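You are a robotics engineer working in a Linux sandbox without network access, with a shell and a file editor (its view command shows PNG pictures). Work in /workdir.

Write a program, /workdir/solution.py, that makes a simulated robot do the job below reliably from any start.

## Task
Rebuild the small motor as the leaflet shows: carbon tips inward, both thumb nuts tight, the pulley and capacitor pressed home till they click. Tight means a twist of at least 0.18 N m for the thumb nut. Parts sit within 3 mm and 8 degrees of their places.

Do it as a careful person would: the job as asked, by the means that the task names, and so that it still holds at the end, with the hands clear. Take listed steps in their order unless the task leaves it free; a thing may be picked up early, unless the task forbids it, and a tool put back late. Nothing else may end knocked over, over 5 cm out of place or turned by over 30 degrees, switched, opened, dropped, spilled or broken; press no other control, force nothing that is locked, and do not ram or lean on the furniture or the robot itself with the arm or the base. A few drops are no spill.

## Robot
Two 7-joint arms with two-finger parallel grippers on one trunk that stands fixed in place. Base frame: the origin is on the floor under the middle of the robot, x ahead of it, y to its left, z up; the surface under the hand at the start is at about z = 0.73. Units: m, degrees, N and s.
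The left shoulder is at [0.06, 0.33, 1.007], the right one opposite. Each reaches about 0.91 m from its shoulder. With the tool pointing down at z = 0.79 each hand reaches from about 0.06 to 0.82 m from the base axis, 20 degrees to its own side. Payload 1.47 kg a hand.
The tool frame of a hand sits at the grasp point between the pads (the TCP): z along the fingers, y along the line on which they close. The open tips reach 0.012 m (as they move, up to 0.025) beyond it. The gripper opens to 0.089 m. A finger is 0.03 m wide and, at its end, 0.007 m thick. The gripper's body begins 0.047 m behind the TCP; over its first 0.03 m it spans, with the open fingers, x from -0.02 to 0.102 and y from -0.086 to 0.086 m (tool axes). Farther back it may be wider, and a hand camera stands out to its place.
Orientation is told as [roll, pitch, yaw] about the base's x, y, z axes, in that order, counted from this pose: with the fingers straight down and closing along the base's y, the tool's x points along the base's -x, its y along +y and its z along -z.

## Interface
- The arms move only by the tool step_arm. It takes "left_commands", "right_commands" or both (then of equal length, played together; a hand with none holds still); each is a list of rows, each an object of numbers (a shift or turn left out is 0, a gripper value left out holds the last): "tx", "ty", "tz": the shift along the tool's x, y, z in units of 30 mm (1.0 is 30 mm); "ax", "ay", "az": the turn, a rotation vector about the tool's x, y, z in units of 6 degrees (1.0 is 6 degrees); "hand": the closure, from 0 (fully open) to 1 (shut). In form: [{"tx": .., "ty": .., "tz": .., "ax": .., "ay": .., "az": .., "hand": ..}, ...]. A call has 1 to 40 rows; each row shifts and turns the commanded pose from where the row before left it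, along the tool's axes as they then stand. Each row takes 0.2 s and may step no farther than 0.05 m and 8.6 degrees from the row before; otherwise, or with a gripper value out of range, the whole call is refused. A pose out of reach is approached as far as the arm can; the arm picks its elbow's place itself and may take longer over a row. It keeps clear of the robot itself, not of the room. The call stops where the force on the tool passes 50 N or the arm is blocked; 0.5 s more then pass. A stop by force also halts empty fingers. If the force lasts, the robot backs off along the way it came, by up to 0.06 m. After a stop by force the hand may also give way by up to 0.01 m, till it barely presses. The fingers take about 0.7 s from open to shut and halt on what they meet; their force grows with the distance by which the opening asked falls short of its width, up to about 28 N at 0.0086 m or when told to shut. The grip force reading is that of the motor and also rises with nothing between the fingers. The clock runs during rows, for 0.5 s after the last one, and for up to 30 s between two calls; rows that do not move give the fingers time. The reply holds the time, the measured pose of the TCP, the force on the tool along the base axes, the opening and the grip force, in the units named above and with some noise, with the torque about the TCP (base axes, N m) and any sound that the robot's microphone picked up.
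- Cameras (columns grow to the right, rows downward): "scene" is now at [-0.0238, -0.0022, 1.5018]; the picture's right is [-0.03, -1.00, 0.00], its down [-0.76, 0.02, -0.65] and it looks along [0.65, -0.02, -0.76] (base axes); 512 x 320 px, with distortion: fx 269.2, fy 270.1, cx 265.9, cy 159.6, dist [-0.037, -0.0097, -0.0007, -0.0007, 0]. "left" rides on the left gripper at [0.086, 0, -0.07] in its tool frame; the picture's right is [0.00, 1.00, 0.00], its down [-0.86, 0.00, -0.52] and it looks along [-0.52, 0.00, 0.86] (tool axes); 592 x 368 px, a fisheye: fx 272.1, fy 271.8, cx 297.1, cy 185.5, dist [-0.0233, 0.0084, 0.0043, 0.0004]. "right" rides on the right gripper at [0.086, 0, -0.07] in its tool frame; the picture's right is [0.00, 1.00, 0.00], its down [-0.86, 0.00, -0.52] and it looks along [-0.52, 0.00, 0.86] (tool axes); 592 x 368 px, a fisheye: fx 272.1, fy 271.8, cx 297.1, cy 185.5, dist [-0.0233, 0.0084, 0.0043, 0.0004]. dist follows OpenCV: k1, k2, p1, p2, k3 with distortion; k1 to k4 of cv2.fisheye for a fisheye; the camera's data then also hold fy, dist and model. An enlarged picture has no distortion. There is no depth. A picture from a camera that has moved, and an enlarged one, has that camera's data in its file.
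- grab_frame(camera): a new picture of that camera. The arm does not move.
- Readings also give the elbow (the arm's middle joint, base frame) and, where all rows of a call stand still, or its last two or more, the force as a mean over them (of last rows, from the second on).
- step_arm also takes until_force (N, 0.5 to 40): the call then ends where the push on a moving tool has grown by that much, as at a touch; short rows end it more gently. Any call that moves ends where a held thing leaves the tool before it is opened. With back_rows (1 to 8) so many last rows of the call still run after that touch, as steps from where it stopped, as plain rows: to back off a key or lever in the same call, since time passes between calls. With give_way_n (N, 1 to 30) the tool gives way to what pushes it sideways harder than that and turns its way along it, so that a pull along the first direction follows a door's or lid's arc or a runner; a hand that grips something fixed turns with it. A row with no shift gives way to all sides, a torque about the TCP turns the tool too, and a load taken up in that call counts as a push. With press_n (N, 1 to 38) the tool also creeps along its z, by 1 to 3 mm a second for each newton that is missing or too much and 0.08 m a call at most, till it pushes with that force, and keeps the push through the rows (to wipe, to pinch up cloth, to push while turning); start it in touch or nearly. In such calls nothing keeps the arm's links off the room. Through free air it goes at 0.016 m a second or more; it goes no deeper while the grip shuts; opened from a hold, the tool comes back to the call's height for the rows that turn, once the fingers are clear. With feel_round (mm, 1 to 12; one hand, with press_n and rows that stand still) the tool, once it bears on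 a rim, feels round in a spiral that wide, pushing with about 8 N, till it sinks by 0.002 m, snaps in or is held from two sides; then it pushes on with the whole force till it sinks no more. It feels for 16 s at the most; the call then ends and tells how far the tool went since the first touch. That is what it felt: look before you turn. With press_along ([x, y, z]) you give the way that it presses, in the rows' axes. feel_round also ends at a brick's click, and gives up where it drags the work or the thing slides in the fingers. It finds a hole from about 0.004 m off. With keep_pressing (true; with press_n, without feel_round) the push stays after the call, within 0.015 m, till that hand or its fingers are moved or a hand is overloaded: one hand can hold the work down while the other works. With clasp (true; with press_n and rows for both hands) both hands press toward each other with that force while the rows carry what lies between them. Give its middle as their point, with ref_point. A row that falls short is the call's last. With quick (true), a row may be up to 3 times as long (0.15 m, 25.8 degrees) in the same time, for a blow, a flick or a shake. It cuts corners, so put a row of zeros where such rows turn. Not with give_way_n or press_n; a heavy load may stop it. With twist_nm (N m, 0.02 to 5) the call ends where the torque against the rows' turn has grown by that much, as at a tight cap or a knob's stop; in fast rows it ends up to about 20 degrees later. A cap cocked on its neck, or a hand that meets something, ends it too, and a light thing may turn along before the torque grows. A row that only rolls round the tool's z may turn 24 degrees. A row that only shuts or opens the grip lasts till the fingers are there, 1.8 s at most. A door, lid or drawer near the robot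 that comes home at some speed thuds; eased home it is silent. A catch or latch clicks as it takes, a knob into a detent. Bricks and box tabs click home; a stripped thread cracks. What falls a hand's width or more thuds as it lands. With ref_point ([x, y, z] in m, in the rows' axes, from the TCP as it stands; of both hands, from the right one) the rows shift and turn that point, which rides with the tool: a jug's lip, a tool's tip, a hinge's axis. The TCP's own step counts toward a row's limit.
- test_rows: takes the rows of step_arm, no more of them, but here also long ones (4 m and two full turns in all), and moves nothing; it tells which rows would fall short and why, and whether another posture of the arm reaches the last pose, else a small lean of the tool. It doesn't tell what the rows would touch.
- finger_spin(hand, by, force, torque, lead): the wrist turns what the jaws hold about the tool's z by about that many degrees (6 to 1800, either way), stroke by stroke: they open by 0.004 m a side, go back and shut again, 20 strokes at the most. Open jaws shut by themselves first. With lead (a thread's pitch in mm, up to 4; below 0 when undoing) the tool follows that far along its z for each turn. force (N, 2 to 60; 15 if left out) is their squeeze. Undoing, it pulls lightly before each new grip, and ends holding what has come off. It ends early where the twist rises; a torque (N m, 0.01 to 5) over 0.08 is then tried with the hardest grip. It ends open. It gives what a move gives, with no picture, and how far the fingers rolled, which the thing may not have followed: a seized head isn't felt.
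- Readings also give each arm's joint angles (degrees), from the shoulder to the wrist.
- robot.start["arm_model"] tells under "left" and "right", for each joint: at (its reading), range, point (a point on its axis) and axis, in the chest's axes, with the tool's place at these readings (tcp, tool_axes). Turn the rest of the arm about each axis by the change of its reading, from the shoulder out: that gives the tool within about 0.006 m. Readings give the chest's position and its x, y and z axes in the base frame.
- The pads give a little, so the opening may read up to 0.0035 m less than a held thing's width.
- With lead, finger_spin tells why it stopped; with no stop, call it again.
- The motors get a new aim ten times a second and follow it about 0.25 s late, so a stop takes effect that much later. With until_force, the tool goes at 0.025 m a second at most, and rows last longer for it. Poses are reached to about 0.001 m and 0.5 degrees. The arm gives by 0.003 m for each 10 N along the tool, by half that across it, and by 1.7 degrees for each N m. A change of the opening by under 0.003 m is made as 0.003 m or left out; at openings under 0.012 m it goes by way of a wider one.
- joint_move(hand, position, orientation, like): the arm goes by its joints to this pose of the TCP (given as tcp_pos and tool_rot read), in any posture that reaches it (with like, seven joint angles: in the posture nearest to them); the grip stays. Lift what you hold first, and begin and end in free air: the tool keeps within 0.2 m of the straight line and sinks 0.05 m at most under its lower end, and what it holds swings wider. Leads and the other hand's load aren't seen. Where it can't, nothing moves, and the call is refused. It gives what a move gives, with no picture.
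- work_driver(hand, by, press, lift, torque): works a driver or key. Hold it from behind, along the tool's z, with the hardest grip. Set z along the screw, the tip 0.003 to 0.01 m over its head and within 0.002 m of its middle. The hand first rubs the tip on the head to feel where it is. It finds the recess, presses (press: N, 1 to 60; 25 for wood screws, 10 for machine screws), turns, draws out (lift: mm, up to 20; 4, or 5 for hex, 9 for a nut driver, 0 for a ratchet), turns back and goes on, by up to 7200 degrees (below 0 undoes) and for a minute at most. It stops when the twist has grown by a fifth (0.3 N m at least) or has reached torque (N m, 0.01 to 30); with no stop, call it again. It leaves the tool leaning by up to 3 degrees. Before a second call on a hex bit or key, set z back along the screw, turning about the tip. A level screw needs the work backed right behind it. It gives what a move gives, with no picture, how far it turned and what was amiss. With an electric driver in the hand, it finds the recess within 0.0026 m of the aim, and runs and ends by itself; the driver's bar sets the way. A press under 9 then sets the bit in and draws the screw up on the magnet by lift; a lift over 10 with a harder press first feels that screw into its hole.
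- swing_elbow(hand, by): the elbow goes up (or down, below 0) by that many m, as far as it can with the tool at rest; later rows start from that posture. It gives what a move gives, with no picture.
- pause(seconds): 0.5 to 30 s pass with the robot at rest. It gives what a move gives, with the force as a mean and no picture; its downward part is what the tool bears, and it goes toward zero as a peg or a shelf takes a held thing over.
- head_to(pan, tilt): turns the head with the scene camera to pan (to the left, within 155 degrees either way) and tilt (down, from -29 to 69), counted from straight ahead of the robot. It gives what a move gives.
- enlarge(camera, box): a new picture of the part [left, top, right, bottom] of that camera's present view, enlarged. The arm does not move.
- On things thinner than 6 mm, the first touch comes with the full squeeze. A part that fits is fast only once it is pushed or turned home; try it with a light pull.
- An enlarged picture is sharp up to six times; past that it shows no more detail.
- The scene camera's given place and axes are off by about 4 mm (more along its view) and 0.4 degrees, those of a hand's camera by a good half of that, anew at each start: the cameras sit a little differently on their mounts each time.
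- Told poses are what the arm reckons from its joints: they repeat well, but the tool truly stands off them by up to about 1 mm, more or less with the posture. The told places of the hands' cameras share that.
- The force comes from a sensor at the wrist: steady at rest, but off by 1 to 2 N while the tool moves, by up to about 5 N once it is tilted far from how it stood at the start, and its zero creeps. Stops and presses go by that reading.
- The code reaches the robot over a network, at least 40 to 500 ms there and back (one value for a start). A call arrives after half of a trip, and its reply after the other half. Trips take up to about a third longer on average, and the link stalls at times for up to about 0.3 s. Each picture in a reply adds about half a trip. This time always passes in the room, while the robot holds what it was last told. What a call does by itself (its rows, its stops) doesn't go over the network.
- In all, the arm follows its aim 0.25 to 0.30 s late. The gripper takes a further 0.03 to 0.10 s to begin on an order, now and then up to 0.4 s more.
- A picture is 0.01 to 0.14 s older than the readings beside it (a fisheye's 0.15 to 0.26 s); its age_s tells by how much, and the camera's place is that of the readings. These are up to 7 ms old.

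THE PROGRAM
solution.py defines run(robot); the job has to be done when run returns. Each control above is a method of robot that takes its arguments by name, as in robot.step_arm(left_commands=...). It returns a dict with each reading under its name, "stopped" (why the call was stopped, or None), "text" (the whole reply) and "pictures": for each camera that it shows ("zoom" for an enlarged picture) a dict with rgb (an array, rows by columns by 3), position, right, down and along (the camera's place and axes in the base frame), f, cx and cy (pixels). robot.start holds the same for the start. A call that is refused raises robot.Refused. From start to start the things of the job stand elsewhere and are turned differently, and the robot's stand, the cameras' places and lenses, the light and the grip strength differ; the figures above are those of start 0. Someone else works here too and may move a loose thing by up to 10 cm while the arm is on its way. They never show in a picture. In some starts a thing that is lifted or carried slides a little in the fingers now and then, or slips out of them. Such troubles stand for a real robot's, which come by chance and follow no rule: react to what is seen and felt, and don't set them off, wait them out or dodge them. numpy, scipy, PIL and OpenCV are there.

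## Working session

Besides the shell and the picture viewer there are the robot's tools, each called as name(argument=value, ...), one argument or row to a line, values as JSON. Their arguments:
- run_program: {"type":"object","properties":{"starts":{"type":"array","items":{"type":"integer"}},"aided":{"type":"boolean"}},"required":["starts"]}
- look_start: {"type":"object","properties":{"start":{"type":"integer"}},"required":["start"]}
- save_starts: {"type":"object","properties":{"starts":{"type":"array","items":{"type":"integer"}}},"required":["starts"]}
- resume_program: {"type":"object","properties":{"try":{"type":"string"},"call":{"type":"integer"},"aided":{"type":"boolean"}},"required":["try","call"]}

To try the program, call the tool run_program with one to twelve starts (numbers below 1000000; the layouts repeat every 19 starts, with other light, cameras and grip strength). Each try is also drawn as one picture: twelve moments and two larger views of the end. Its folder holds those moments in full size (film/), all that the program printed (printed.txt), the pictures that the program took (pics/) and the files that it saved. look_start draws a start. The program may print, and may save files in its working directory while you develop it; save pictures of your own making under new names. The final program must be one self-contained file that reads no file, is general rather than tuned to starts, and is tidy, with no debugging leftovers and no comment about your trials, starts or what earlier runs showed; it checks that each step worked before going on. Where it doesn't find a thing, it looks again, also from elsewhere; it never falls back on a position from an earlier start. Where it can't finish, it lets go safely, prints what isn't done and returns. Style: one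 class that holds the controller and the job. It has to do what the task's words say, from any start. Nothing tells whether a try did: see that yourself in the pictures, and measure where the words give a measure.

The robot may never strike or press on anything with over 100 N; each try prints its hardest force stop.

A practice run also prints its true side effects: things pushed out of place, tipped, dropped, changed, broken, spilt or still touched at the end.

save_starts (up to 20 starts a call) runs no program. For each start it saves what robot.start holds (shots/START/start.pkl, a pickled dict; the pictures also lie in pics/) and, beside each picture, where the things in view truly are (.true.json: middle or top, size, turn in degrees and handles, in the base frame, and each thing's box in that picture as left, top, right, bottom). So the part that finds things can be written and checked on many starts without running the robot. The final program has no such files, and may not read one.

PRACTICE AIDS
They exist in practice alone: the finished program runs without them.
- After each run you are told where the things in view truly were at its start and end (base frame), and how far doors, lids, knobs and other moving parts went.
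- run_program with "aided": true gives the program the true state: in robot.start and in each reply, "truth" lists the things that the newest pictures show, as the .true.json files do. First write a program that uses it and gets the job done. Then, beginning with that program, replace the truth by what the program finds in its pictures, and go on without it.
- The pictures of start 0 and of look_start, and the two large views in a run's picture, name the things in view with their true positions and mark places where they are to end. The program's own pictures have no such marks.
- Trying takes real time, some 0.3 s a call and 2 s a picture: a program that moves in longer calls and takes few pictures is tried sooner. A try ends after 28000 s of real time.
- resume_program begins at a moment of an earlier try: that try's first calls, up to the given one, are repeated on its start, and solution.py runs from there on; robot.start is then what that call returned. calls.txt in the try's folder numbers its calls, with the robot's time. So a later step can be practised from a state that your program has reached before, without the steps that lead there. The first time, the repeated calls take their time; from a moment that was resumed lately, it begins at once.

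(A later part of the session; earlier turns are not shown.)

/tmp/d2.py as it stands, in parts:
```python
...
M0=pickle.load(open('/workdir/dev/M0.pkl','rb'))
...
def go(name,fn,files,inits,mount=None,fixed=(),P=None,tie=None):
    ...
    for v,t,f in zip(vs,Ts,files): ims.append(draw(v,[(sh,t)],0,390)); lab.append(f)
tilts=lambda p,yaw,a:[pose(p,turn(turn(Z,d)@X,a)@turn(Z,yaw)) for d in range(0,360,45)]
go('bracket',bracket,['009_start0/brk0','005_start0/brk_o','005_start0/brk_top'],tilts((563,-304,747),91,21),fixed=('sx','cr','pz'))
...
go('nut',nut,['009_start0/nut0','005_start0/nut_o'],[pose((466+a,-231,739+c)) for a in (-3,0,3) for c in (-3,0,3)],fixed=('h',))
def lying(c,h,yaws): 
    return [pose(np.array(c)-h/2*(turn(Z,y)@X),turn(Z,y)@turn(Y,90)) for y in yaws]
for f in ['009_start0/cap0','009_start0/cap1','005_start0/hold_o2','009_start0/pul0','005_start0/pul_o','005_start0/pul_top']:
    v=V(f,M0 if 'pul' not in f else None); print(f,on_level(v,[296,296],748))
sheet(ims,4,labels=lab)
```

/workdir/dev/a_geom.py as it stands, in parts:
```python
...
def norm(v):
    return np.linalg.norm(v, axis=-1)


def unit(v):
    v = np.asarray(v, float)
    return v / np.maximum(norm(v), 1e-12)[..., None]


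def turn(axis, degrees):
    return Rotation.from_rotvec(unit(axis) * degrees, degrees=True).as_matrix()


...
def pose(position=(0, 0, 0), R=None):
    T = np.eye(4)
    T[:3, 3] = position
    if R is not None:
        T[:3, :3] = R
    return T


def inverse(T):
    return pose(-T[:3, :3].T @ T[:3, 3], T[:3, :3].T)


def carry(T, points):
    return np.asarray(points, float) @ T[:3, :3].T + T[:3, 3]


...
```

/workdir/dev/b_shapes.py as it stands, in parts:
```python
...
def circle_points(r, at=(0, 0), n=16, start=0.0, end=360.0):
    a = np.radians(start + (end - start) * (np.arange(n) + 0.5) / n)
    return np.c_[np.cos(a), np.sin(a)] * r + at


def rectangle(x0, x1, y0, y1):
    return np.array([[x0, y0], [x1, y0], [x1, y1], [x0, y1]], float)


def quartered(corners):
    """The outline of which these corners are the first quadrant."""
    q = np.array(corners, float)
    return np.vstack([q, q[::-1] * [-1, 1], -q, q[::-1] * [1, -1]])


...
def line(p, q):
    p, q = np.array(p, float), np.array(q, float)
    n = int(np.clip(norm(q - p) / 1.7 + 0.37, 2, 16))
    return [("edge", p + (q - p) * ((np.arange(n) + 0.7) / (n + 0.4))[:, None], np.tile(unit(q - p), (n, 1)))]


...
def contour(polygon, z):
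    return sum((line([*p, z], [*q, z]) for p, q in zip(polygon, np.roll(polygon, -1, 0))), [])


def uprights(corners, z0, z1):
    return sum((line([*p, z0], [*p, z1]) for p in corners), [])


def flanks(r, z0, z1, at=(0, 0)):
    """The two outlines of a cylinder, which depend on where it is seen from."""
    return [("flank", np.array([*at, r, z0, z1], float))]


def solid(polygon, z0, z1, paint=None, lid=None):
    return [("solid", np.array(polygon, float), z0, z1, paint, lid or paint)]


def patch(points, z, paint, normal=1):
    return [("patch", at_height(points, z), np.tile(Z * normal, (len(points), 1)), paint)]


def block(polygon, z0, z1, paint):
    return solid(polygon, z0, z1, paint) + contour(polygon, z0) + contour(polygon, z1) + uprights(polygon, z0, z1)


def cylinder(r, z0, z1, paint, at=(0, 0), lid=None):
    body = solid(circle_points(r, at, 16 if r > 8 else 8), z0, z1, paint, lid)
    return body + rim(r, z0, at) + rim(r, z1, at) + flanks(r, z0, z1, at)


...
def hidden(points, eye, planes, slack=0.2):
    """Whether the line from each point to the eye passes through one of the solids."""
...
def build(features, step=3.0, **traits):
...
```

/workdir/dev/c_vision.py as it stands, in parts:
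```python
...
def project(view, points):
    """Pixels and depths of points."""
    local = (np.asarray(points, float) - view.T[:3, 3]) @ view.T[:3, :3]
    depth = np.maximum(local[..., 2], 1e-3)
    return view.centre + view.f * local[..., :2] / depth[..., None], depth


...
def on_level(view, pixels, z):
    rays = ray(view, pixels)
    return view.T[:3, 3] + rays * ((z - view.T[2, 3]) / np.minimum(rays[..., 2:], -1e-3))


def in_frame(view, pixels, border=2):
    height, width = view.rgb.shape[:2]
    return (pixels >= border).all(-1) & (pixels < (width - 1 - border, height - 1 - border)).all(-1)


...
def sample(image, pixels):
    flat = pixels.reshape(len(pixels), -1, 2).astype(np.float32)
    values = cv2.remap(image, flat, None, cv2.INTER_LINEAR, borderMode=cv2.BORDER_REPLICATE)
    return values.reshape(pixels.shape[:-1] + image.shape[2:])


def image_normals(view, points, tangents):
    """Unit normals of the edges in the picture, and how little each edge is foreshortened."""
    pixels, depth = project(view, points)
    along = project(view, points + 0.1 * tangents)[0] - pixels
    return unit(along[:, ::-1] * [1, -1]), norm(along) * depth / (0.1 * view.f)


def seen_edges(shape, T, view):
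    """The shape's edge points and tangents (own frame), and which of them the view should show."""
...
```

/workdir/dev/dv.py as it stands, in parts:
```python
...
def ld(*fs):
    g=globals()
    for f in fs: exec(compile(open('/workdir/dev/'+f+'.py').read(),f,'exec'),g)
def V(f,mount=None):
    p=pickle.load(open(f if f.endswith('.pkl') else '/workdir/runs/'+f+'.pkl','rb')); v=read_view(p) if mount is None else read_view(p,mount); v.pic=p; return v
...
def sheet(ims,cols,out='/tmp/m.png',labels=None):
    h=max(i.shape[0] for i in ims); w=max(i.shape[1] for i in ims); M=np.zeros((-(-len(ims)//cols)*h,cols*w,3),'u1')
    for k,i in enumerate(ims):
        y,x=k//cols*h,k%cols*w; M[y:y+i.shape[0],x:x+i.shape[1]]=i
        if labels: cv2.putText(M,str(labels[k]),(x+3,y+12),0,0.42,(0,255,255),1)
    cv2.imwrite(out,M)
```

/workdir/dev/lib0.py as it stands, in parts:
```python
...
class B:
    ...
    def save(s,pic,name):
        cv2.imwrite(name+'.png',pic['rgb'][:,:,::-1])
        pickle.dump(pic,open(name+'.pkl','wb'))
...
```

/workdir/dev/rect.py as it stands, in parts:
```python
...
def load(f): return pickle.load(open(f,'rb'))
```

View /tmp/m.png

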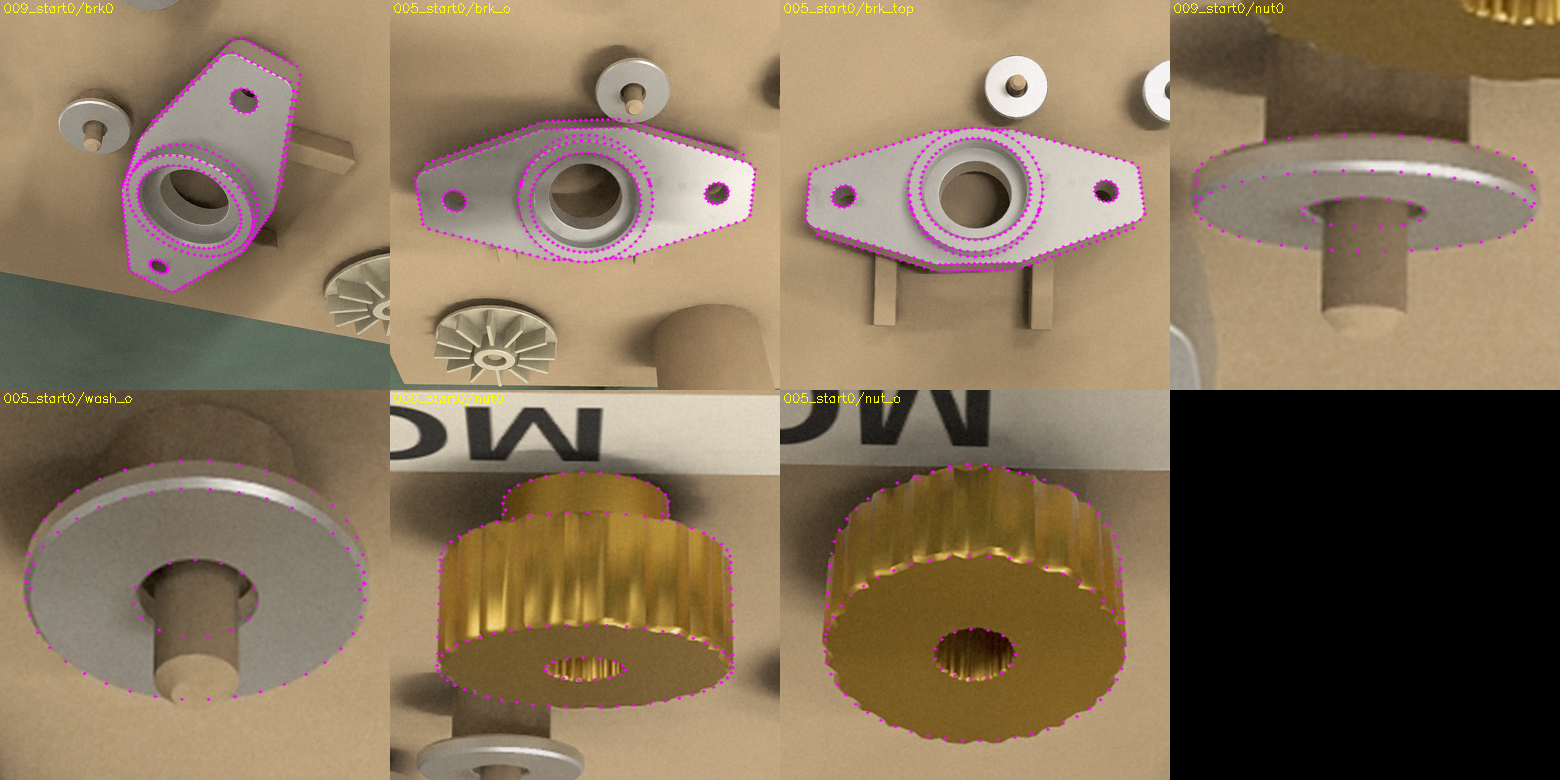

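View /tmp/m2.png

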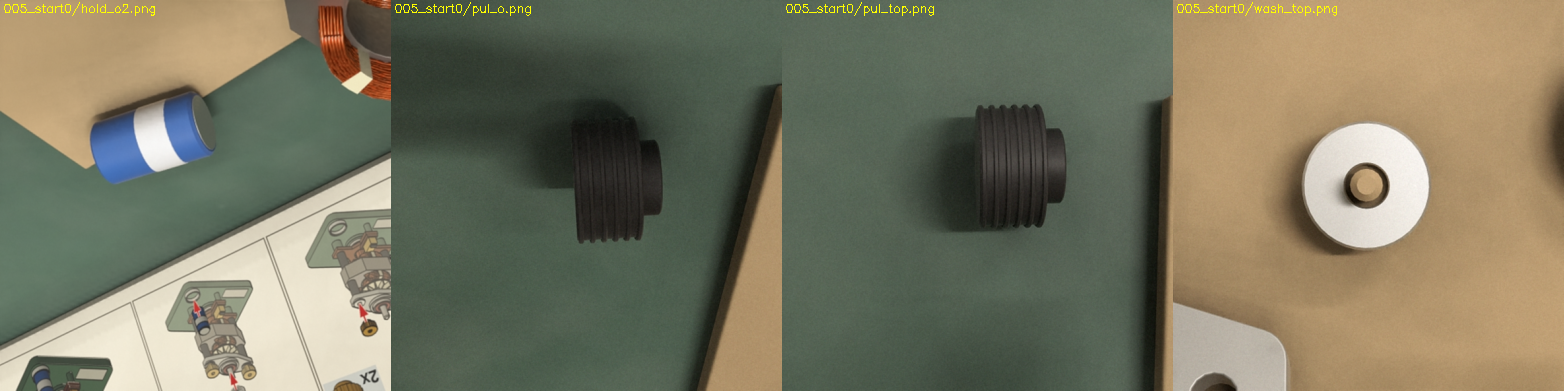

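```bash
cd /workdir/dev; python3 - <<'E'
s=open('/tmp/d2.py').read()
s=s[:s.index("tilts=lambda")]
s+='''
def lying(c,h,yaws): 
    return [pose(np.array(c)-h/2*(turn(Z,y)@X),turn(Z,y)@turn(Y,90)) for y in yaws]
v=V('005_start0/hold_o2',M0); c=on_level(v,[232,208],751); print(c)
go('cap',capacitor,['005_start0/hold_o2','009_start0/cap1','009_start0/cap0'],lying(c,38,range(0,360,20)),M0,fixed=())
v=V('005_start0/pul_top'); c=on_level(v,[361,252],745); print(c)
go('pulley',pulley,['005_start0/pul_top','005_start0/pul_o','009_start0/pul0'],lying(c,21,range(0,360,20)),fixed=('r',))
go('holder',holder,['009_start0/hold3','005_start0/hold_top','005_start0/hold_o1'],[pose((617,294,739),turn(Z,y)) for y in (-164,16)],M0,P=dict(t0=6.5,t1=12.6),fixed=('l',))
sheet(ims,3,labels=lab)
'''
open('/tmp/d3.py','w').write(s)
E
python3 /tmp/d3.py
cat > /tmp/r1.py <<'E'
exec(open('/workdir/dev/dims.py').read())
def rect(vs,x0,x1,y0,y1,z,k):
    xs=np.arange(x1,x0,-1/k); ys=np.arange(y1,y0,-1/k)
    P=np.stack(np.broadcast_arrays(xs[:,None],ys[None],z),-1); out=np.zeros(P.shape[:2]+(3,),'f4')
    for v in vs:
        uv=project(v,P)[0]; m=in_frame(v,uv); out[m]=cv2.remap(v.rgb,uv.astype('f4'),None,cv2.INTER_CUBIC)[m]
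    return np.clip(out,0,255).astype('u1')[:,:,::-1].copy()
ims=[]
for s,(px,py),(fx,fy) in ((1,(590,270),(730,-385)),(8,(490,320),(630,-335))):
    vs=[V('004_start%d/z%s'%(s,c)) for c in 'CLR']
    ims.append(rect(vs,px-130,px+230,py-240,py+110,739,2)); ims.append(rect(vs,fx-270,fx+90,fy-90,fy+260,739,2))
sheet(ims,2,'/tmp/m2.png')
E
python3 /tmp/r1.py
```

```text
[729.98830873 173.42123365 751.        ]
[0.44, 0.92, 0.7]
cap r=12.10,h=39.31,b0=18.01,b1=29.51,lr=11.29,ch=1.04 [([720.7, 153.9, 754.8], [0.4, 0.9, -0.17]), ([721.4, 149.5, 755.8], [0.28, 0.96, 0.02]), ([717.9, 153.5, 758.3], [0.28, 0.96, 0.01])]
[ 453.21875192 -432.01973106  745.        ]
[0.72, 0.81, 0.94]
pulley r=15.00,z=5.15,h=20.31,c=9.12,b=6.00 [([452.8, -422.1, 739.8], [0.02, -1.0, 0.05]), ([456.9, -421.1, 739.3], [0.03, -1.0, 0.05]), ([455.9, -446.5, 740.4], [-0.03, 1.0, -0.05])]
[0.92, 0.95, 0.79]
holder w=5.95,l=12.00,h=14.91,tw=3.78,tl=18.52,t0=6.88,t1=12.27,cw=5.30,c0=-11.10,c1=-5.03,ch=16.34 [([618.8, 291.8, 736.3], [0.01, 0.04, 1.0]), ([619.7, 291.0, 732.7], [-0.04, -0.03, 1.0]), ([618.1, 291.4, 736.8], [0.05, 0.01, 1.0])]
```

View /tmp/m.png

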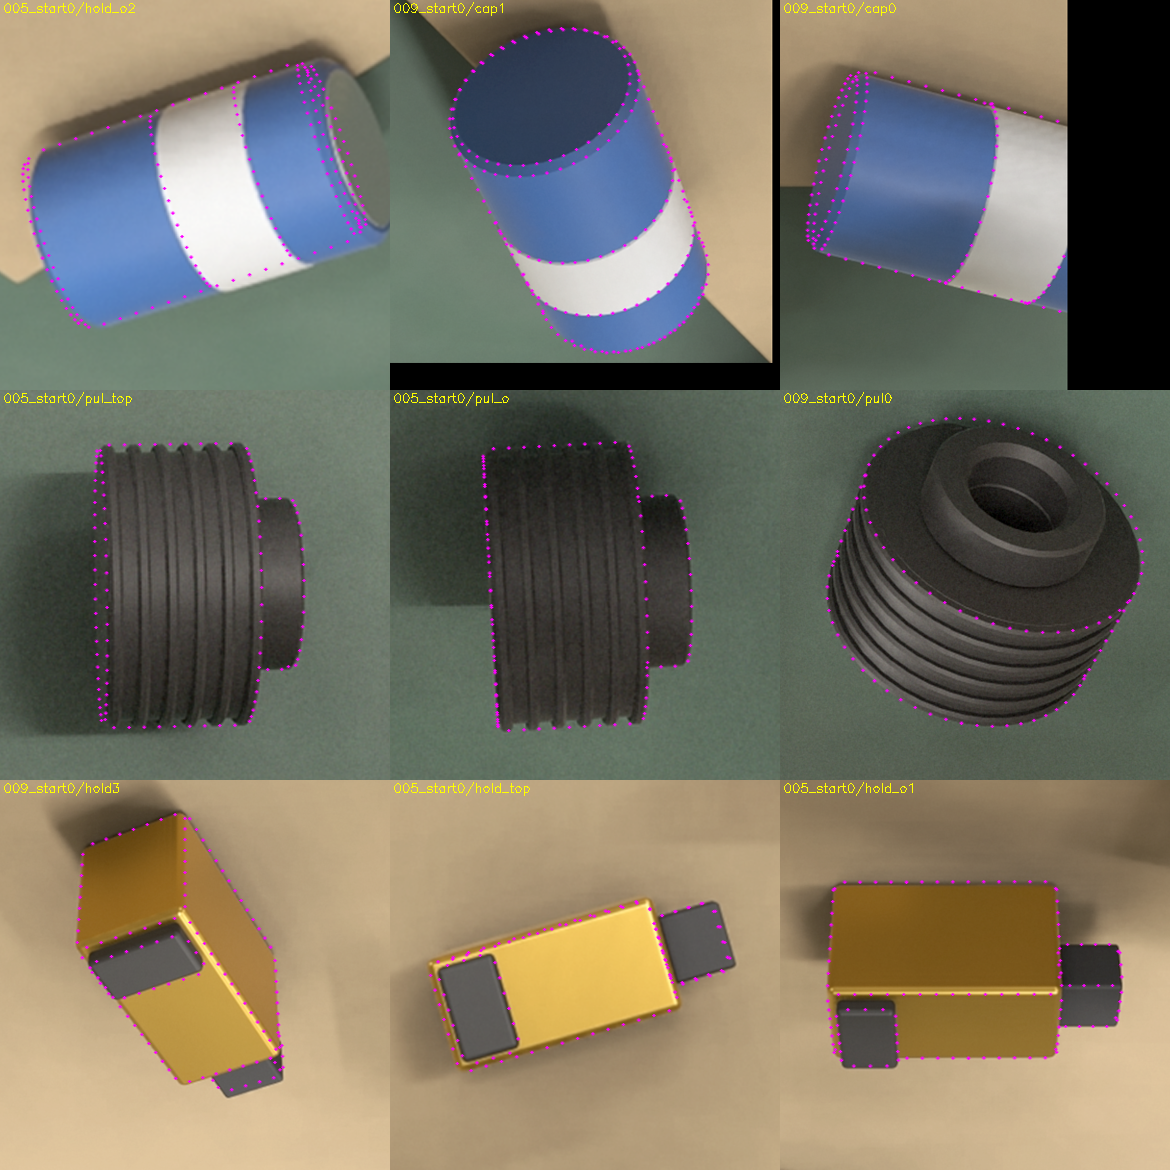

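View /tmp/m2.png

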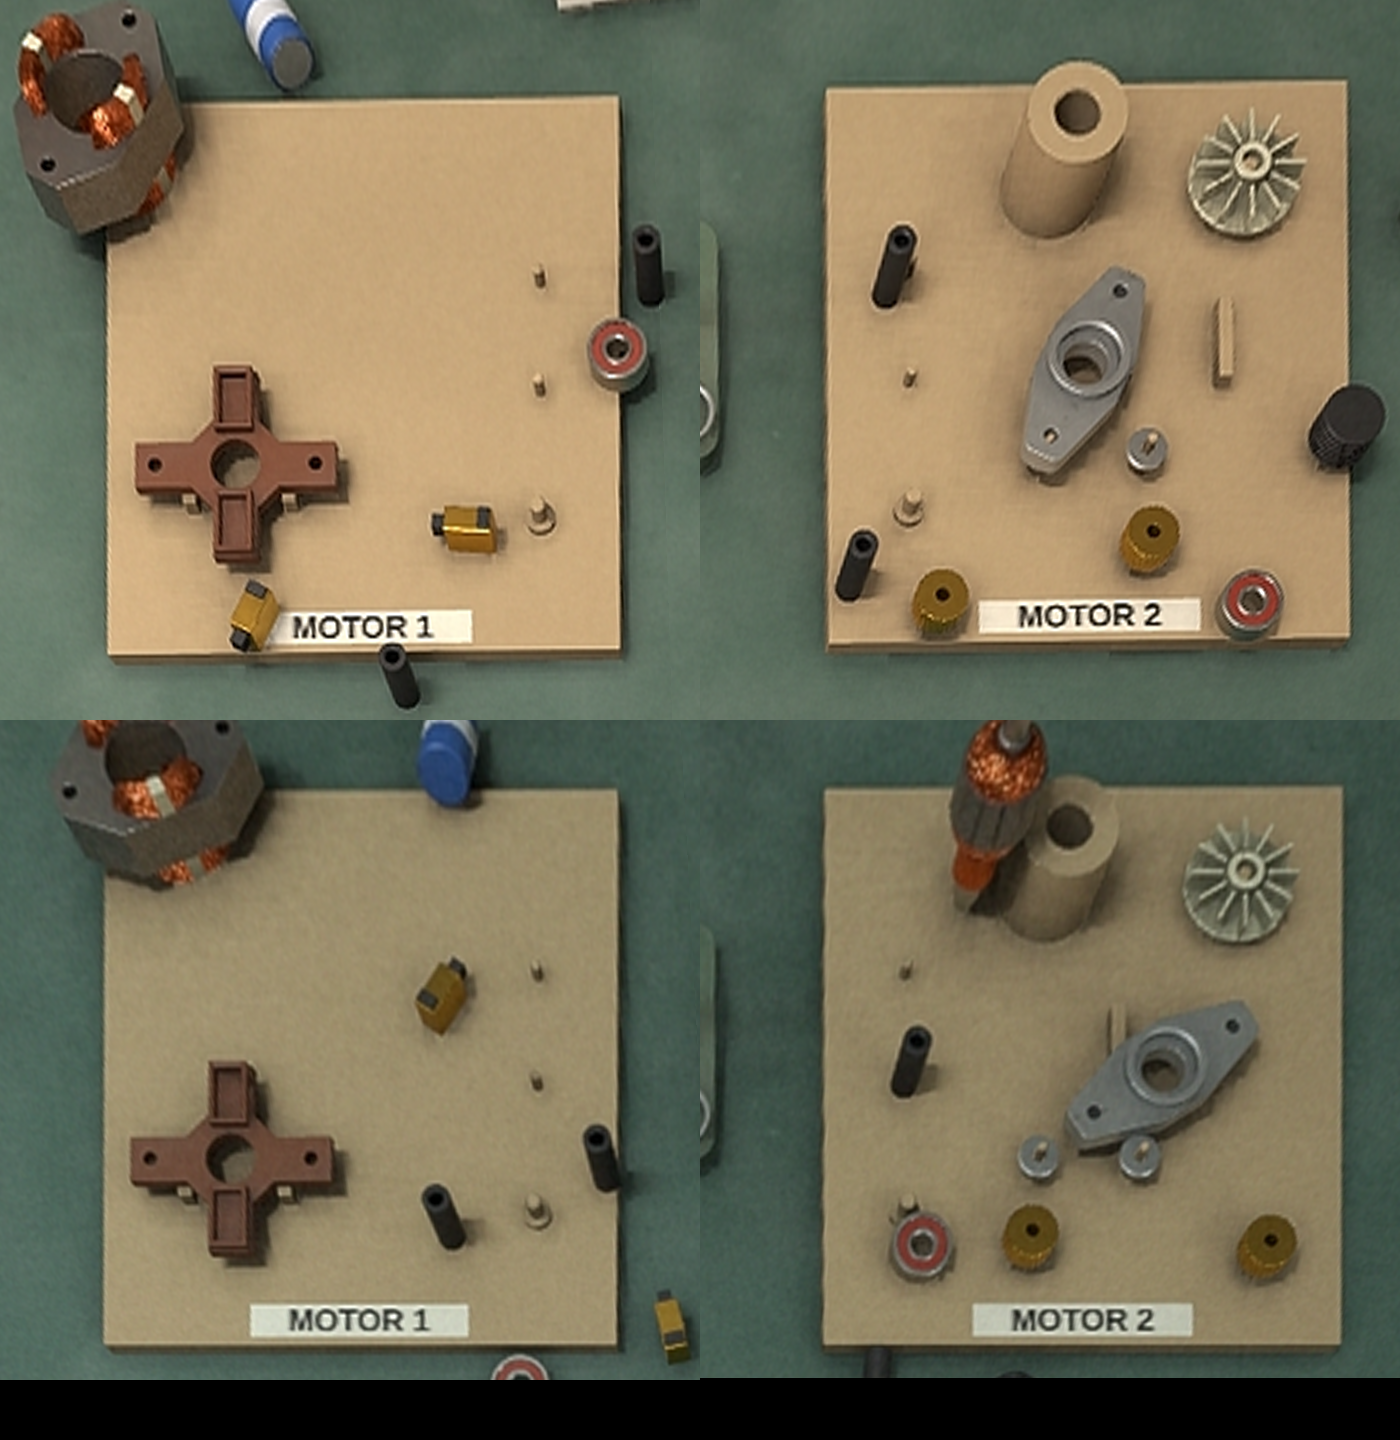

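```bash
cd /workdir/dev
cat > d_parts.py <<'E'
# ---------------------------------------------------------------- the things of the job
# Each part has its origin in the middle of its underside and z up, as it sits in the motor.
# The base and the boards have theirs in the middle of the upper face, x to the right and y to the back.

STUDS = ((-40, 0), (40, 0))
STUD_TOP = 124.6
CLIP = (56, -42)


def base_features():
    f = solid(quartered([(74.45, 52), (67, 59.5)]), -12, 0, "sage") + contour(rectangle(-65.05, -14.95, -53.9, -31.75), 0)
    f += patch(circle_points(8, (-55, -43), 6), 0, "paper") + patch(circle_points(8, (-25, -43), 6), 0, "paper")
    for z, s in itertools.product((0, -11.7), (1, -1)):
        f += line((-62, s * 59.5, z), (62, s * 59.5, z)) + line((s * 74.45, -47, z), (s * 74.45, 47, z))
    for k, (a, b) in enumerate(((1, 1), (-1, 1), (-1, -1), (1, -1))):
        f += rim(12.3, 0, (a * 62.15, b * 47.2), 90 * k, 90 * k + 90)
    f += cylinder(15.4, 0, 6, None, CLIP) + rim(12.75, 6, CLIP) + cylinder(20.7, 0, 4, None) + rim(15.45, 4)
    for stud, post in zip(STUDS, ((0, 41), (0, -41))):
        f += cylinder(7.95, 0, 15.8, None, stud) + cylinder(4.9, 0, 15.8, None, post)
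        f += solid(circle_points(3, stud, 8), 16, STUD_TOP - 0.5) + rim(3, 107, stud) + rim(1.9, STUD_TOP, stud)
        f += flanks(3, 16, 60, stud) + flanks(3, 60, 107, stud) + flanks(3, 107, STUD_TOP - 1, stud)
    return f


def board_features(side):
    """A board with its pegs and rails; side is 1 for the left one and -1 for the right one."""
    f = solid(rectangle(-130, 130, -140, 140), -9, 0, "wood") + contour(rectangle(-55, 55, -134, -118), 0)
    for s, a in itertools.product((1, -1), (-1, 0)):
        f += line((130 * a, 140 * s, 0), (130 * a + 130, 140 * s, 0)) + line((130 * s, 140 * a, 0), (130 * s, 140 * a + 140, 0))
    pegs = [(90 * side, 45, 2.5, 10), (90 * side, -10, 2.5, 10), (90 * side, -75, 7, 3), (90 * side, -75, 4.5, 12)]
    rails = [(-89, -55), (-41, -55)]
    if side < 0:
        pegs += [(-20, 87, 23, 38), (80, 87, 4.5, 11)] + [(x, -50, r, h) for x in (-20, 30) for r, h in ((5.5, 8), (2.5, 16))]
        rails = [(16, 7), (68, 7)]
    for x, y, r, h in pegs:
        f += solid(circle_points(r, (x, y), 8), 0, h)
    for x, y in rails:
        f += solid(rectangle(x - 3, x + 3, y - 20, y + 20), 0, 8)
    return f


def bearing_features():
    f = cylinder(14.9, 0.2, 8.8, "steel", lid="none")
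    for z, normal in ((0.1, -1), (8.9, 1)):
        f += rim(12.7, z) + rim(7.6, z) + rim(5.3, z) + patch(circle_points(10.1), z, "red", normal)
    return f


def plate_features():
    cross = quartered([(50, 11), (22, 11), (11, 22), (11, 46)])
    f = contour(cross, 0.1) + contour(cross, 4.9) + rim(12.45, 4.9) + rim(12.45, 0.1)
    for s, stud in zip((1, -1), STUDS):
        f += solid(rectangle(s * 12, s * 50, -11, 11), 0, 5, "brown") + solid(rectangle(-11, 11, s * 12, s * 46), 0, 5, "brown")
        f += solid([(s * 22, 11), (s * 11, 22), (s * 9, 9)], 0, 5) + solid([(s * 22, -11), (s * 11, -22), (s * 9, -9)], 0, 5)
        f += solid(rectangle(-9.3, 9.3, s * 15.2, s * 45.5), 5, 8.8, "brown") + rim(3.4, 4.9, stud) + rim(3.4, 0.1, stud)
        f += contour(rectangle(-9.34, 9.34, s * 15.16, s * 45.5), 8.8) + contour(rectangle(-7.4, 7.4, s * 16.74, s * 43.8), 8.8)
    return f


def holder_features():
    """The carbon tip points along +y."""
    f = block(rectangle(-5.85, 5.85, -11.85, 11.85), 0.2, 14.9, "brass") + block(rectangle(-3.7, 3.7, 12, 18.2), 6.8, 12.3, "black")
    return f + solid(rectangle(-5.1, 5.1, -11, -5.1), 15, 16.5, "black") + contour(rectangle(-5.1, 5.1, -11, -5.1), 16.5)


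def sleeve_features():
    return cylinder(6.98, 0.4, 29.6, "black") + rim(4.5, 0) + rim(4.5, 30)


def stator_features():
    core = quartered([(48, 9), (24, 29)])
    f = solid(core, 11, 35) + contour(core, 11.2) + contour(core, 34.8) + uprights(core, 11, 35)
    for z, normal in ((11.2, -1), (34.8, 1)):
        f += rim(20, z) + sum((rim(3.4, z, stud) + patch(circle_points(6.5, stud, 8), z, "iron", normal) for stud in STUDS), [])
    for s, (z0, z1, end) in itertools.product((1, -1), ((0, 11, -0.1), (35, 46, 46.1))):
        f += contour(rectangle(-3.2, 3.2, s * 21.2, s * 29), end)
        for k in (1, -1):
            f += solid([(0, s * 22), (0, s * 29), (k * 12, s * 26.5), (k * 19, s * 20), (k * 14, s * 15.5)], z0, z1, "copper")
    return f


def rotor_features():
    f = cylinder(5, 0.3, 8.2, None) + cylinder(7, 8.2, 19, None) + cylinder(10, 19, 35, "copper")
    f += solid(circle_points(14), 40, 50.5, "copper") + cylinder(19.4, 50.5, 75, "iron") + solid(circle_points(15), 75, 86, "copper")
    f += solid(circle_points(5, n=8), 86, 140.5, "steel") + flanks(5, 92, 116) + flanks(5, 116, 140) + rim(4.3, 141)
    return f


def fan_features():
    f = cylinder(27, 0.2, 1.4, "cream") + cylinder(9.05, 1.4, 10.6, "cream") + rim(5.25, 10.6) + rim(5.25, 0.2)
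    for a in range(0, 360, 30):
        R = turn(Z, a)
        f += solid(rectangle(9, 26.8, -0.5, 0.5) @ R[:2, :2].T, 1.4, 10.3)
        f += sum((line(R @ (10, y, 10.5), R @ (26, y, 10.5)) for y in (-0.65, 0.65)), [])
    return f


def bracket_features():
    flange = quartered([(50.9, 8.9), (12, 21.95)])
    f = solid(flange, 0, 8, "grey") + contour(flange, 0.1) + contour(flange, 7.9) + cylinder(19.9, 7.9, 13, "grey") + rim(16.4, 13)
    return f + sum((rim(3.5, z, stud) for stud in STUDS for z in (0.1, 7.9)), []) + rim(11.5, 0.1)


def washer_features():
    return cylinder(9.85, 0, 2, "steel") + rim(3.62, 0) + rim(3.62, 2)


def nut_features():
    return cylinder(7.4, 0.3, 6, "brass") + cylinder(12.8, 6, 15.7, "brass") + rim(3.45, 15.8) + rim(3.45, 0.2)


def capacitor_features():
    f = solid(circle_points(12), 1, 18, "blue") + solid(circle_points(12), 18, 29.5, "paper")
    f += solid(circle_points(12), 29.5, 38.5, "blue", "grey") + flanks(12, 1, 38.5)
    return f + sum((rim(r, z) for r, z in ((11.2, 0), (12, 1), (12, 18), (12, 29.5), (12, 38.5), (10.5, 39.8))), [])


def pulley_features():
    return cylinder(9.1, 0.2, 5.2, "black") + cylinder(15, 5.2, 20.3, "black") + rim(6, 0)
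E
cat > /tmp/c1.py <<'E'
exec(open('/workdir/dev/dv.py').read()); ld('a_geom','b_shapes','c_vision','d_parts')
PAINTS=("green","wood","paper","black","grey","steel","brass","copper","red","brown","blue","cream","iron","sage")
NM={'ball bearing':'bearing','brush plate':'plate','brush holder':'holder','spacer sleeve':'sleeve','small stator':'stator','wound rotor':'rotor','cooling fan':'fan','bearing bracket':'bracket','washer':'washer','thumb nut':'nut'}
SH={k:build(globals()[k+'_features']()) for k in list(NM.values())+['capacitor','pulley','base']}
for k,s in SH.items(): print(k,len(s.planes),len(s.skin),len(s.edges),len(s.spots),round(s.radius,1))
f=glob.glob('/workdir/shots/0/pics/*scene*.true.json')[0]; print(open(f).read()[:900])
E
python3 /tmp/c1.py; cat tr.py; cat ../runs/004_start0/truth.json | head -c 1500
```

```text
bearing 1 272 306 168 15.5
plate 10 1356 778 848 51.4
holder 3 259 182 169 18.1
sleeve 1 202 90 170 16.2
stator 9 2362 582 574 50.3
rotor 7 1673 299 1310 70.3
fan 14 1180 438 536 27.5
bracket 2 1172 498 956 52.1
washer 1 124 104 60 9.9
nut 2 294 182 214 14.9
capacitor 3 604 262 412 22.3
pulley 2 426 205 330 18.1
base 9 5915 823 4058 113.5
{"time_s": 0.0, "things": [{"name": "ball bearing", "centre": [0.518, 0.108, 0.734], "size": [0.03, 0.03, 0.009], "yaw": -177.0, "tilt": 0, "foot_top_z": [0.73, 0.739], "box": [225, 180, 234, 189]}, {"name": "ball bearing", "centre": [0.519, -0.193, 0.745], "size": [0.03, 0.03, 0.009], "yaw": -19.0, "tilt": 6, "foot_top_z": [0.738, 0.752], "box": [312, 176, 321, 184]}, {"name": "brush plate", "centre": [0.54, 0.32, 0.751], "size": [0.1, 0.092, 0.009], "yaw": -90.0, "tilt": 0, "foot_top_z": [0.747, 0.756], "box": [154, 166, 184, 188]}, {"name": "brush holder", "centre": [0.453, 0.243, 0.747], "size": [0.012, 0.03,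 0.017], "yaw": -115.0, "tilt": 0, "foot_top_z": [0.739, 0.756], "box": [183, 194, 191, 203]}, {"name": "brush holder", "centre": [0.617, 0.294, 0.747], "size": [0.012, 0.03, 0.017], "yaw": -164.0, "tilt": 0, "foot_top_z": [0.739, 0.756], "box": [176, 158, 185, 164]}, {"name": "s
import json,collections
D=collections.defaultdict(list)
for s in range(19):
    seen={}
    for c in ['scene','left','right']:
        for t in json.load(open(f'shots/{s}/pics/000_{c}.true.json'))['things']:
            seen[(t['name'],tuple(t['centre']))]=t
    print(s,len(seen),end='; ')
    for k,t in seen.items(): D[t['name']].append((s,t))
print()
for n,l in D.items():
    print(n,l[0][1]['size'],set(k for s,t in l for k in t))
    print('   ',' | '.join(f"{s}:{t['centre'][0]*1000:.0f},{t['centre'][1]*1000:.0f},{t['centre'][2]*1000:.0f} y{t['yaw']:.0f} t{t['tilt']}" for s,t in l))
[{"name": "ball bearing", "centre": [0.518, 0.108, 0.734], "size": [0.03, 0.03, 0.009], "yaw": -177.0, "tilt": 0, "foot_top_z": [0.73, 0.739]}, {"name": "ball bearing", "centre": [0.519, -0.193, 0.745], "size": [0.03, 0.03, 0.009], "yaw": -19.0, "tilt": 6, "foot_top_z": [0.738, 0.752]}, {"name": "brush plate", "centre": [0.54, 0.32, 0.751], "size": [0.1, 0.092, 0.009], "yaw": -90.0, "tilt": 0, "foot_top_z": [0.747, 0.756]}, {"name": "brush holder", "centre": [0.453, 0.243, 0.747], "size": [0.012, 0.03, 0.017], "yaw": -115.0, "tilt": 0, "foot_top_z": [0.739, 0.756]}, {"name": "brush holder", "centre": [0.617, 0.294, 0.747], "size": [0.012, 0.03, 0.017], "yaw": -164.0, "tilt": 0, "foot_top_z": [0.739, 0.756]}, {"name": "spacer sleeve", "centre": [0.653, 0.414, 0.736], "size": [0.014, 0.014, 0.03], "yaw": 0.0, "tilt": 90, "foot_top_z": [0.727, 0.746]}, {"name": "spacer sleeve", "centre": [0.469, 0.279, 0.754], "size":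 [0.014, 0.014, 0.03], "yaw": 172.0, "tilt": 0, "foot_top_z": [0.739, 0.769]}, {"name": "spacer sleeve", "centre": [0.475, -0.157, 0.754], "size": [0.014, 0.014, 0.03], "yaw": -131.0, "tilt": 0, "foot_top_z": [0.739, 0.769]}, {"name": "spacer sleeve", "centre": [0.561, -0.147, 0.754], "size": [0.014, 0.014, 0.03], "yaw": -105.0, "tilt": 0, "foot_top_z": [0.739, 0.769]}, {"name": "small stator", "centre": [0.721, 0.29, 0.762], "size": [0.096, 0.058, 0.046], "yaw": -169.0, "tilt": 0, "foot_top_z": [0.739, 0.785]}, {"name": "wound rotor", "centre": [0.739, -0.289, 0.8]
```

```bash
cd /workdir/dev; cat > tru.py <<'E'
NM={'ball bearing':'bearing','brush plate':'plate','brush holder':'holder','spacer sleeve':'sleeve','small stator':'stator','wound rotor':'rotor','cooling fan':'fan','bearing bracket':'bracket','washer':'washer','thumb nut':'nut'}
def truth(s):
    seen={}
    for c in ['scene','left','right']:
        for t in json.load(open(f'/workdir/shots/{s%19}/pics/000_{c}.true.json'))['things']:
            seen[(t['name'],tuple(t['centre']))]=t
    return [SimpleNamespace(kind=NM[t['name']],c=np.array(t['centre'])*1000+0.25*Z,yaw=t['yaw'],tilt=t['tilt'],h=t['size'][2]*1000) for t in seen.values()]
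def zooms(s):
    d='004' if s<12 else '009'
    return [V('%s_start%d/z%s'%(d,s,c)) for c in 'LCR']
E
cat > /tmp/c1.py <<'E'
exec(open('/workdir/dev/dv.py').read()); ld('a_geom','b_shapes','c_vision','d_parts','tru')
PAINTS=("green","wood","paper","black","grey","steel","brass","copper","red","brown","blue","cream","iron","sage")
SH={k:build(globals()[k+'_features']()) for k in list(NM.values())+['capacitor','pulley','base']}
def field(rgb,sig):
    b=cv2.GaussianBlur(rgb,(0,0),0.7); gx=cv2.Sobel(b,cv2.CV_32F,1,0)/8; gy=cv2.Sobel(b,cv2.CV_32F,0,1)/8
    w=1/(norm(b)+60)**2
    F=np.dstack([(gx*gx-gy*gy).sum(2)*w,(2*gx*gy).sum(2)*w,(gx*gx+gy*gy).sum(2)*w]).astype('f4')
    F=F/np.sqrt(F[...,2:]+1e-5); F=cv2.GaussianBlur(F,(0,0),sig)
    return F[...,:2]/(F[...,2:]+0.02)
data=[]
for s in range(19):
    tr=[t for t in truth(s) if t.tilt<2]
    for v in zooms(s):
        F=field(v.rgb,1.0); U=[];N=[];P=[]
        for t in tr:
            sh=SH[t.kind]; T=pose(t.c-Z*t.h/2,turn(Z,t.yaw))
            if t.kind=='holder': T=T@pose((0,-3,0))
            p,tg,sn=seen_edges(sh,T,v)
            if sn.sum()<10: continue
            w=carry(T,p[sn]); U.append(project(v,w)[0]); N.append(image_normals(v,w,tg[sn]@T[:3,:3].T)[0])
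            eye=carry(inverse(T),v.T[:3,3]); ok=(np.sum(unit(eye-sh.spots)*sh.spot_normals,1)>0.3)&~hidden(sh.spots,eye,sh.planes)
            P.append((t.kind,project(v,carry(T,sh.spots[ok]))[0],sh.paints[ok]))
        if len(P)<3: continue
        U=np.vstack(U);N=np.vstack(N); D=np.c_[N[:,0]**2-N[:,1]**2,2*N[:,0]*N[:,1]]
        g=np.array(list(itertools.product(range(-14,15),repeat=2)))
        sc=(sample(F,U[None]+g[:,None])*D).sum(2).mean(1); d=g[sc.argmax()]
        b=cv2.GaussianBlur(v.rgb,(0,0),0.7); L=np.log(b+6); C=np.dstack([L[...,0]-L[...,1],L[...,2]-L[...,1],L.mean(2)])
        gm=(C[...,0]<-0.1)&(C[...,1]<0.1); green=np.median(C[gm],0)
        wm=(C[...,0]-green[0]>0.3)&(C[...,2]-green[2]>0.15)&(C[...,1]-green[1]<-0.12)&(C[...,0]-green[0]<0.7); wood=np.median(C[wm],0)
        if s%3==0: print(s,d,round(sc.max(),2),green.round(2),(wood-green).round(2))
        for k,uv,pa in P:
            uv=uv+d; m=in_frame(v,uv)
            if m.sum(): data.append(np.c_[sample(C.astype('f4'),uv[m][:,None])[:,0]-green,pa[m],np.full(m.sum(),s)])
        for i,m in ((0,gm),(1,wm)):
            c=C[m][::200]; data.append(np.c_[c-green,np.full(len(c),i),np.full(len(c),s)])
data=np.vstack(data); np.save('/tmp/col.npy',data)
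for i,p in enumerate(PAINTS):
    d=data[data[:,3]==i]
    if len(d): print('%7s %6d'%(p,len(d)),*[np.percentile(d[:,k],[10,25,50,75,90]).round(2) for k in range(3)])
E
python3 /tmp/c1.py
```

```text
0 [ 0 -4] 0.5 [-0.14 -0.18  4.65] [ 0.33 -0.14  0.41]
0 [ 1 -3] 0.52 [-0.14 -0.18  4.56] [ 0.33 -0.14  0.47]
0 [ 1 -3] 0.54 [-0.14 -0.18  4.47] [ 0.34 -0.15  0.51]
3 [-1 -3] 0.52 [-0.11 -0.2   4.56] [ 0.34 -0.14  0.4 ]
3 [-2 -2] 0.48 [-0.11 -0.2   4.49] [ 0.34 -0.14  0.47]
3 [-3 -1] 0.44 [-0.11 -0.2   4.42] [ 0.34 -0.14  0.53]
6 [-6 -3] 0.5 [-0.21 -0.11  4.74] [ 0.34 -0.13  0.44]
6 [-7 -3] 0.44 [-0.21 -0.12  4.65] [ 0.33 -0.13  0.48]
6 [-8 -1] 0.49 [-0.21 -0.12  4.54] [ 0.34 -0.13  0.56]
9 [ 4 -3] 0.46 [-0.14 -0.22  4.7 ] [ 0.33 -0.14  0.39]
9 [ 4 -3] 0.46 [-0.14 -0.22  4.62] [ 0.33 -0.13  0.47]
9 [ 1 -1] 0.53 [-0.14 -0.22  4.54] [ 0.34 -0.14  0.44]
12 [10  0] 0.46 [-0.15 -0.24  4.5 ] [ 0.35 -0.14  0.43]
12 [10  0] 0.46 [-0.14 -0.25  4.42] [ 0.35 -0.14  0.52]
12 [10  1] 0.51 [-0.15 -0.23  4.28] [ 0.35 -0.14  0.48]
15 [1 0] 0.48 [-0.15 -0.18  4.68] [ 0.33 -0.15  0.43]
15 [1 0] 0.5 [-0.15 -0.18  4.59] [ 0.33 -0.15  0.5 ]
15 [1 0] 0.52 [-0.16 -0.18  4.49] [ 0.33 -0.15  0.53]
18 [ 1 -7] 0.42 [-0.16 -0.18  4.52] [ 0.36 -0.16  0.55]
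18 [ 1 -6] 0.39 [-0.16 -0.2   4.48] [ 0.36 -0.15  0.57]
18 [ 1 -5] 0.41 [-0.16 -0.19  4.25] [ 0.37 -0.17  0.63]
  green  24637 [-0.02 -0.01  0.    0.01  0.02] [-0.02 -0.01  0.    0.01  0.02] [-0.16 -0.08 -0.    0.08  0.15]
   wood   7582 [0.33 0.33 0.33 0.34 0.35] [-0.16 -0.15 -0.14 -0.14 -0.13] [0.34 0.41 0.47 0.53 0.58]
  black   9169 [0.14 0.21 0.28 0.33 0.36] [-0.19 -0.11 -0.03  0.03  0.06] [-1.13 -0.92 -0.73 -0.45 -0.16]
   grey   7829 [0.2  0.21 0.22 0.26 0.3 ] [-0.05  0.01  0.06  0.07  0.08] [-0.04  0.15  0.26  0.35  0.4 ]
  steel   6316 [0.17 0.22 0.27 0.32 0.36] [-0.14 -0.09 -0.05 -0.    0.05] [-0.17 -0.06  0.07  0.25  0.38]
  brass   6104 [0.31 0.4  0.46 0.48 0.53] [-0.92 -0.83 -0.72 -0.49 -0.19] [-0.57 -0.34 -0.18 -0.03  0.12]
 copper   9758 [0.36 0.58 0.77 0.9  0.98] [-0.67 -0.52 -0.37 -0.21 -0.1 ] [-0.74 -0.54 -0.29 -0.01  0.26]
    red    975 [0.58 0.67 0.75 0.82 0.88] [-0.06 -0.05 -0.03 -0.01  0.01] [-0.12 -0.05  0.01  0.1   0.2 ]
  brown  12633 [0.53 0.56 0.58 0.61 0.65] [-0.23 -0.17 -0.13 -0.1  -0.08] [-0.63 -0.36 -0.15 -0.05  0.01]
  cream   3368 [0.23 0.23 0.24 0.25 0.27] [-0.12 -0.09 -0.07 -0.05 -0.03] [0.06 0.2  0.34 0.46 0.57]
   iron   5155 [0.21 0.28 0.32 0.41 0.69] [-0.25 -0.11 -0.06 -0.03 -0.01] [-0.42 -0.33 -0.23 -0.14 -0.04]
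```

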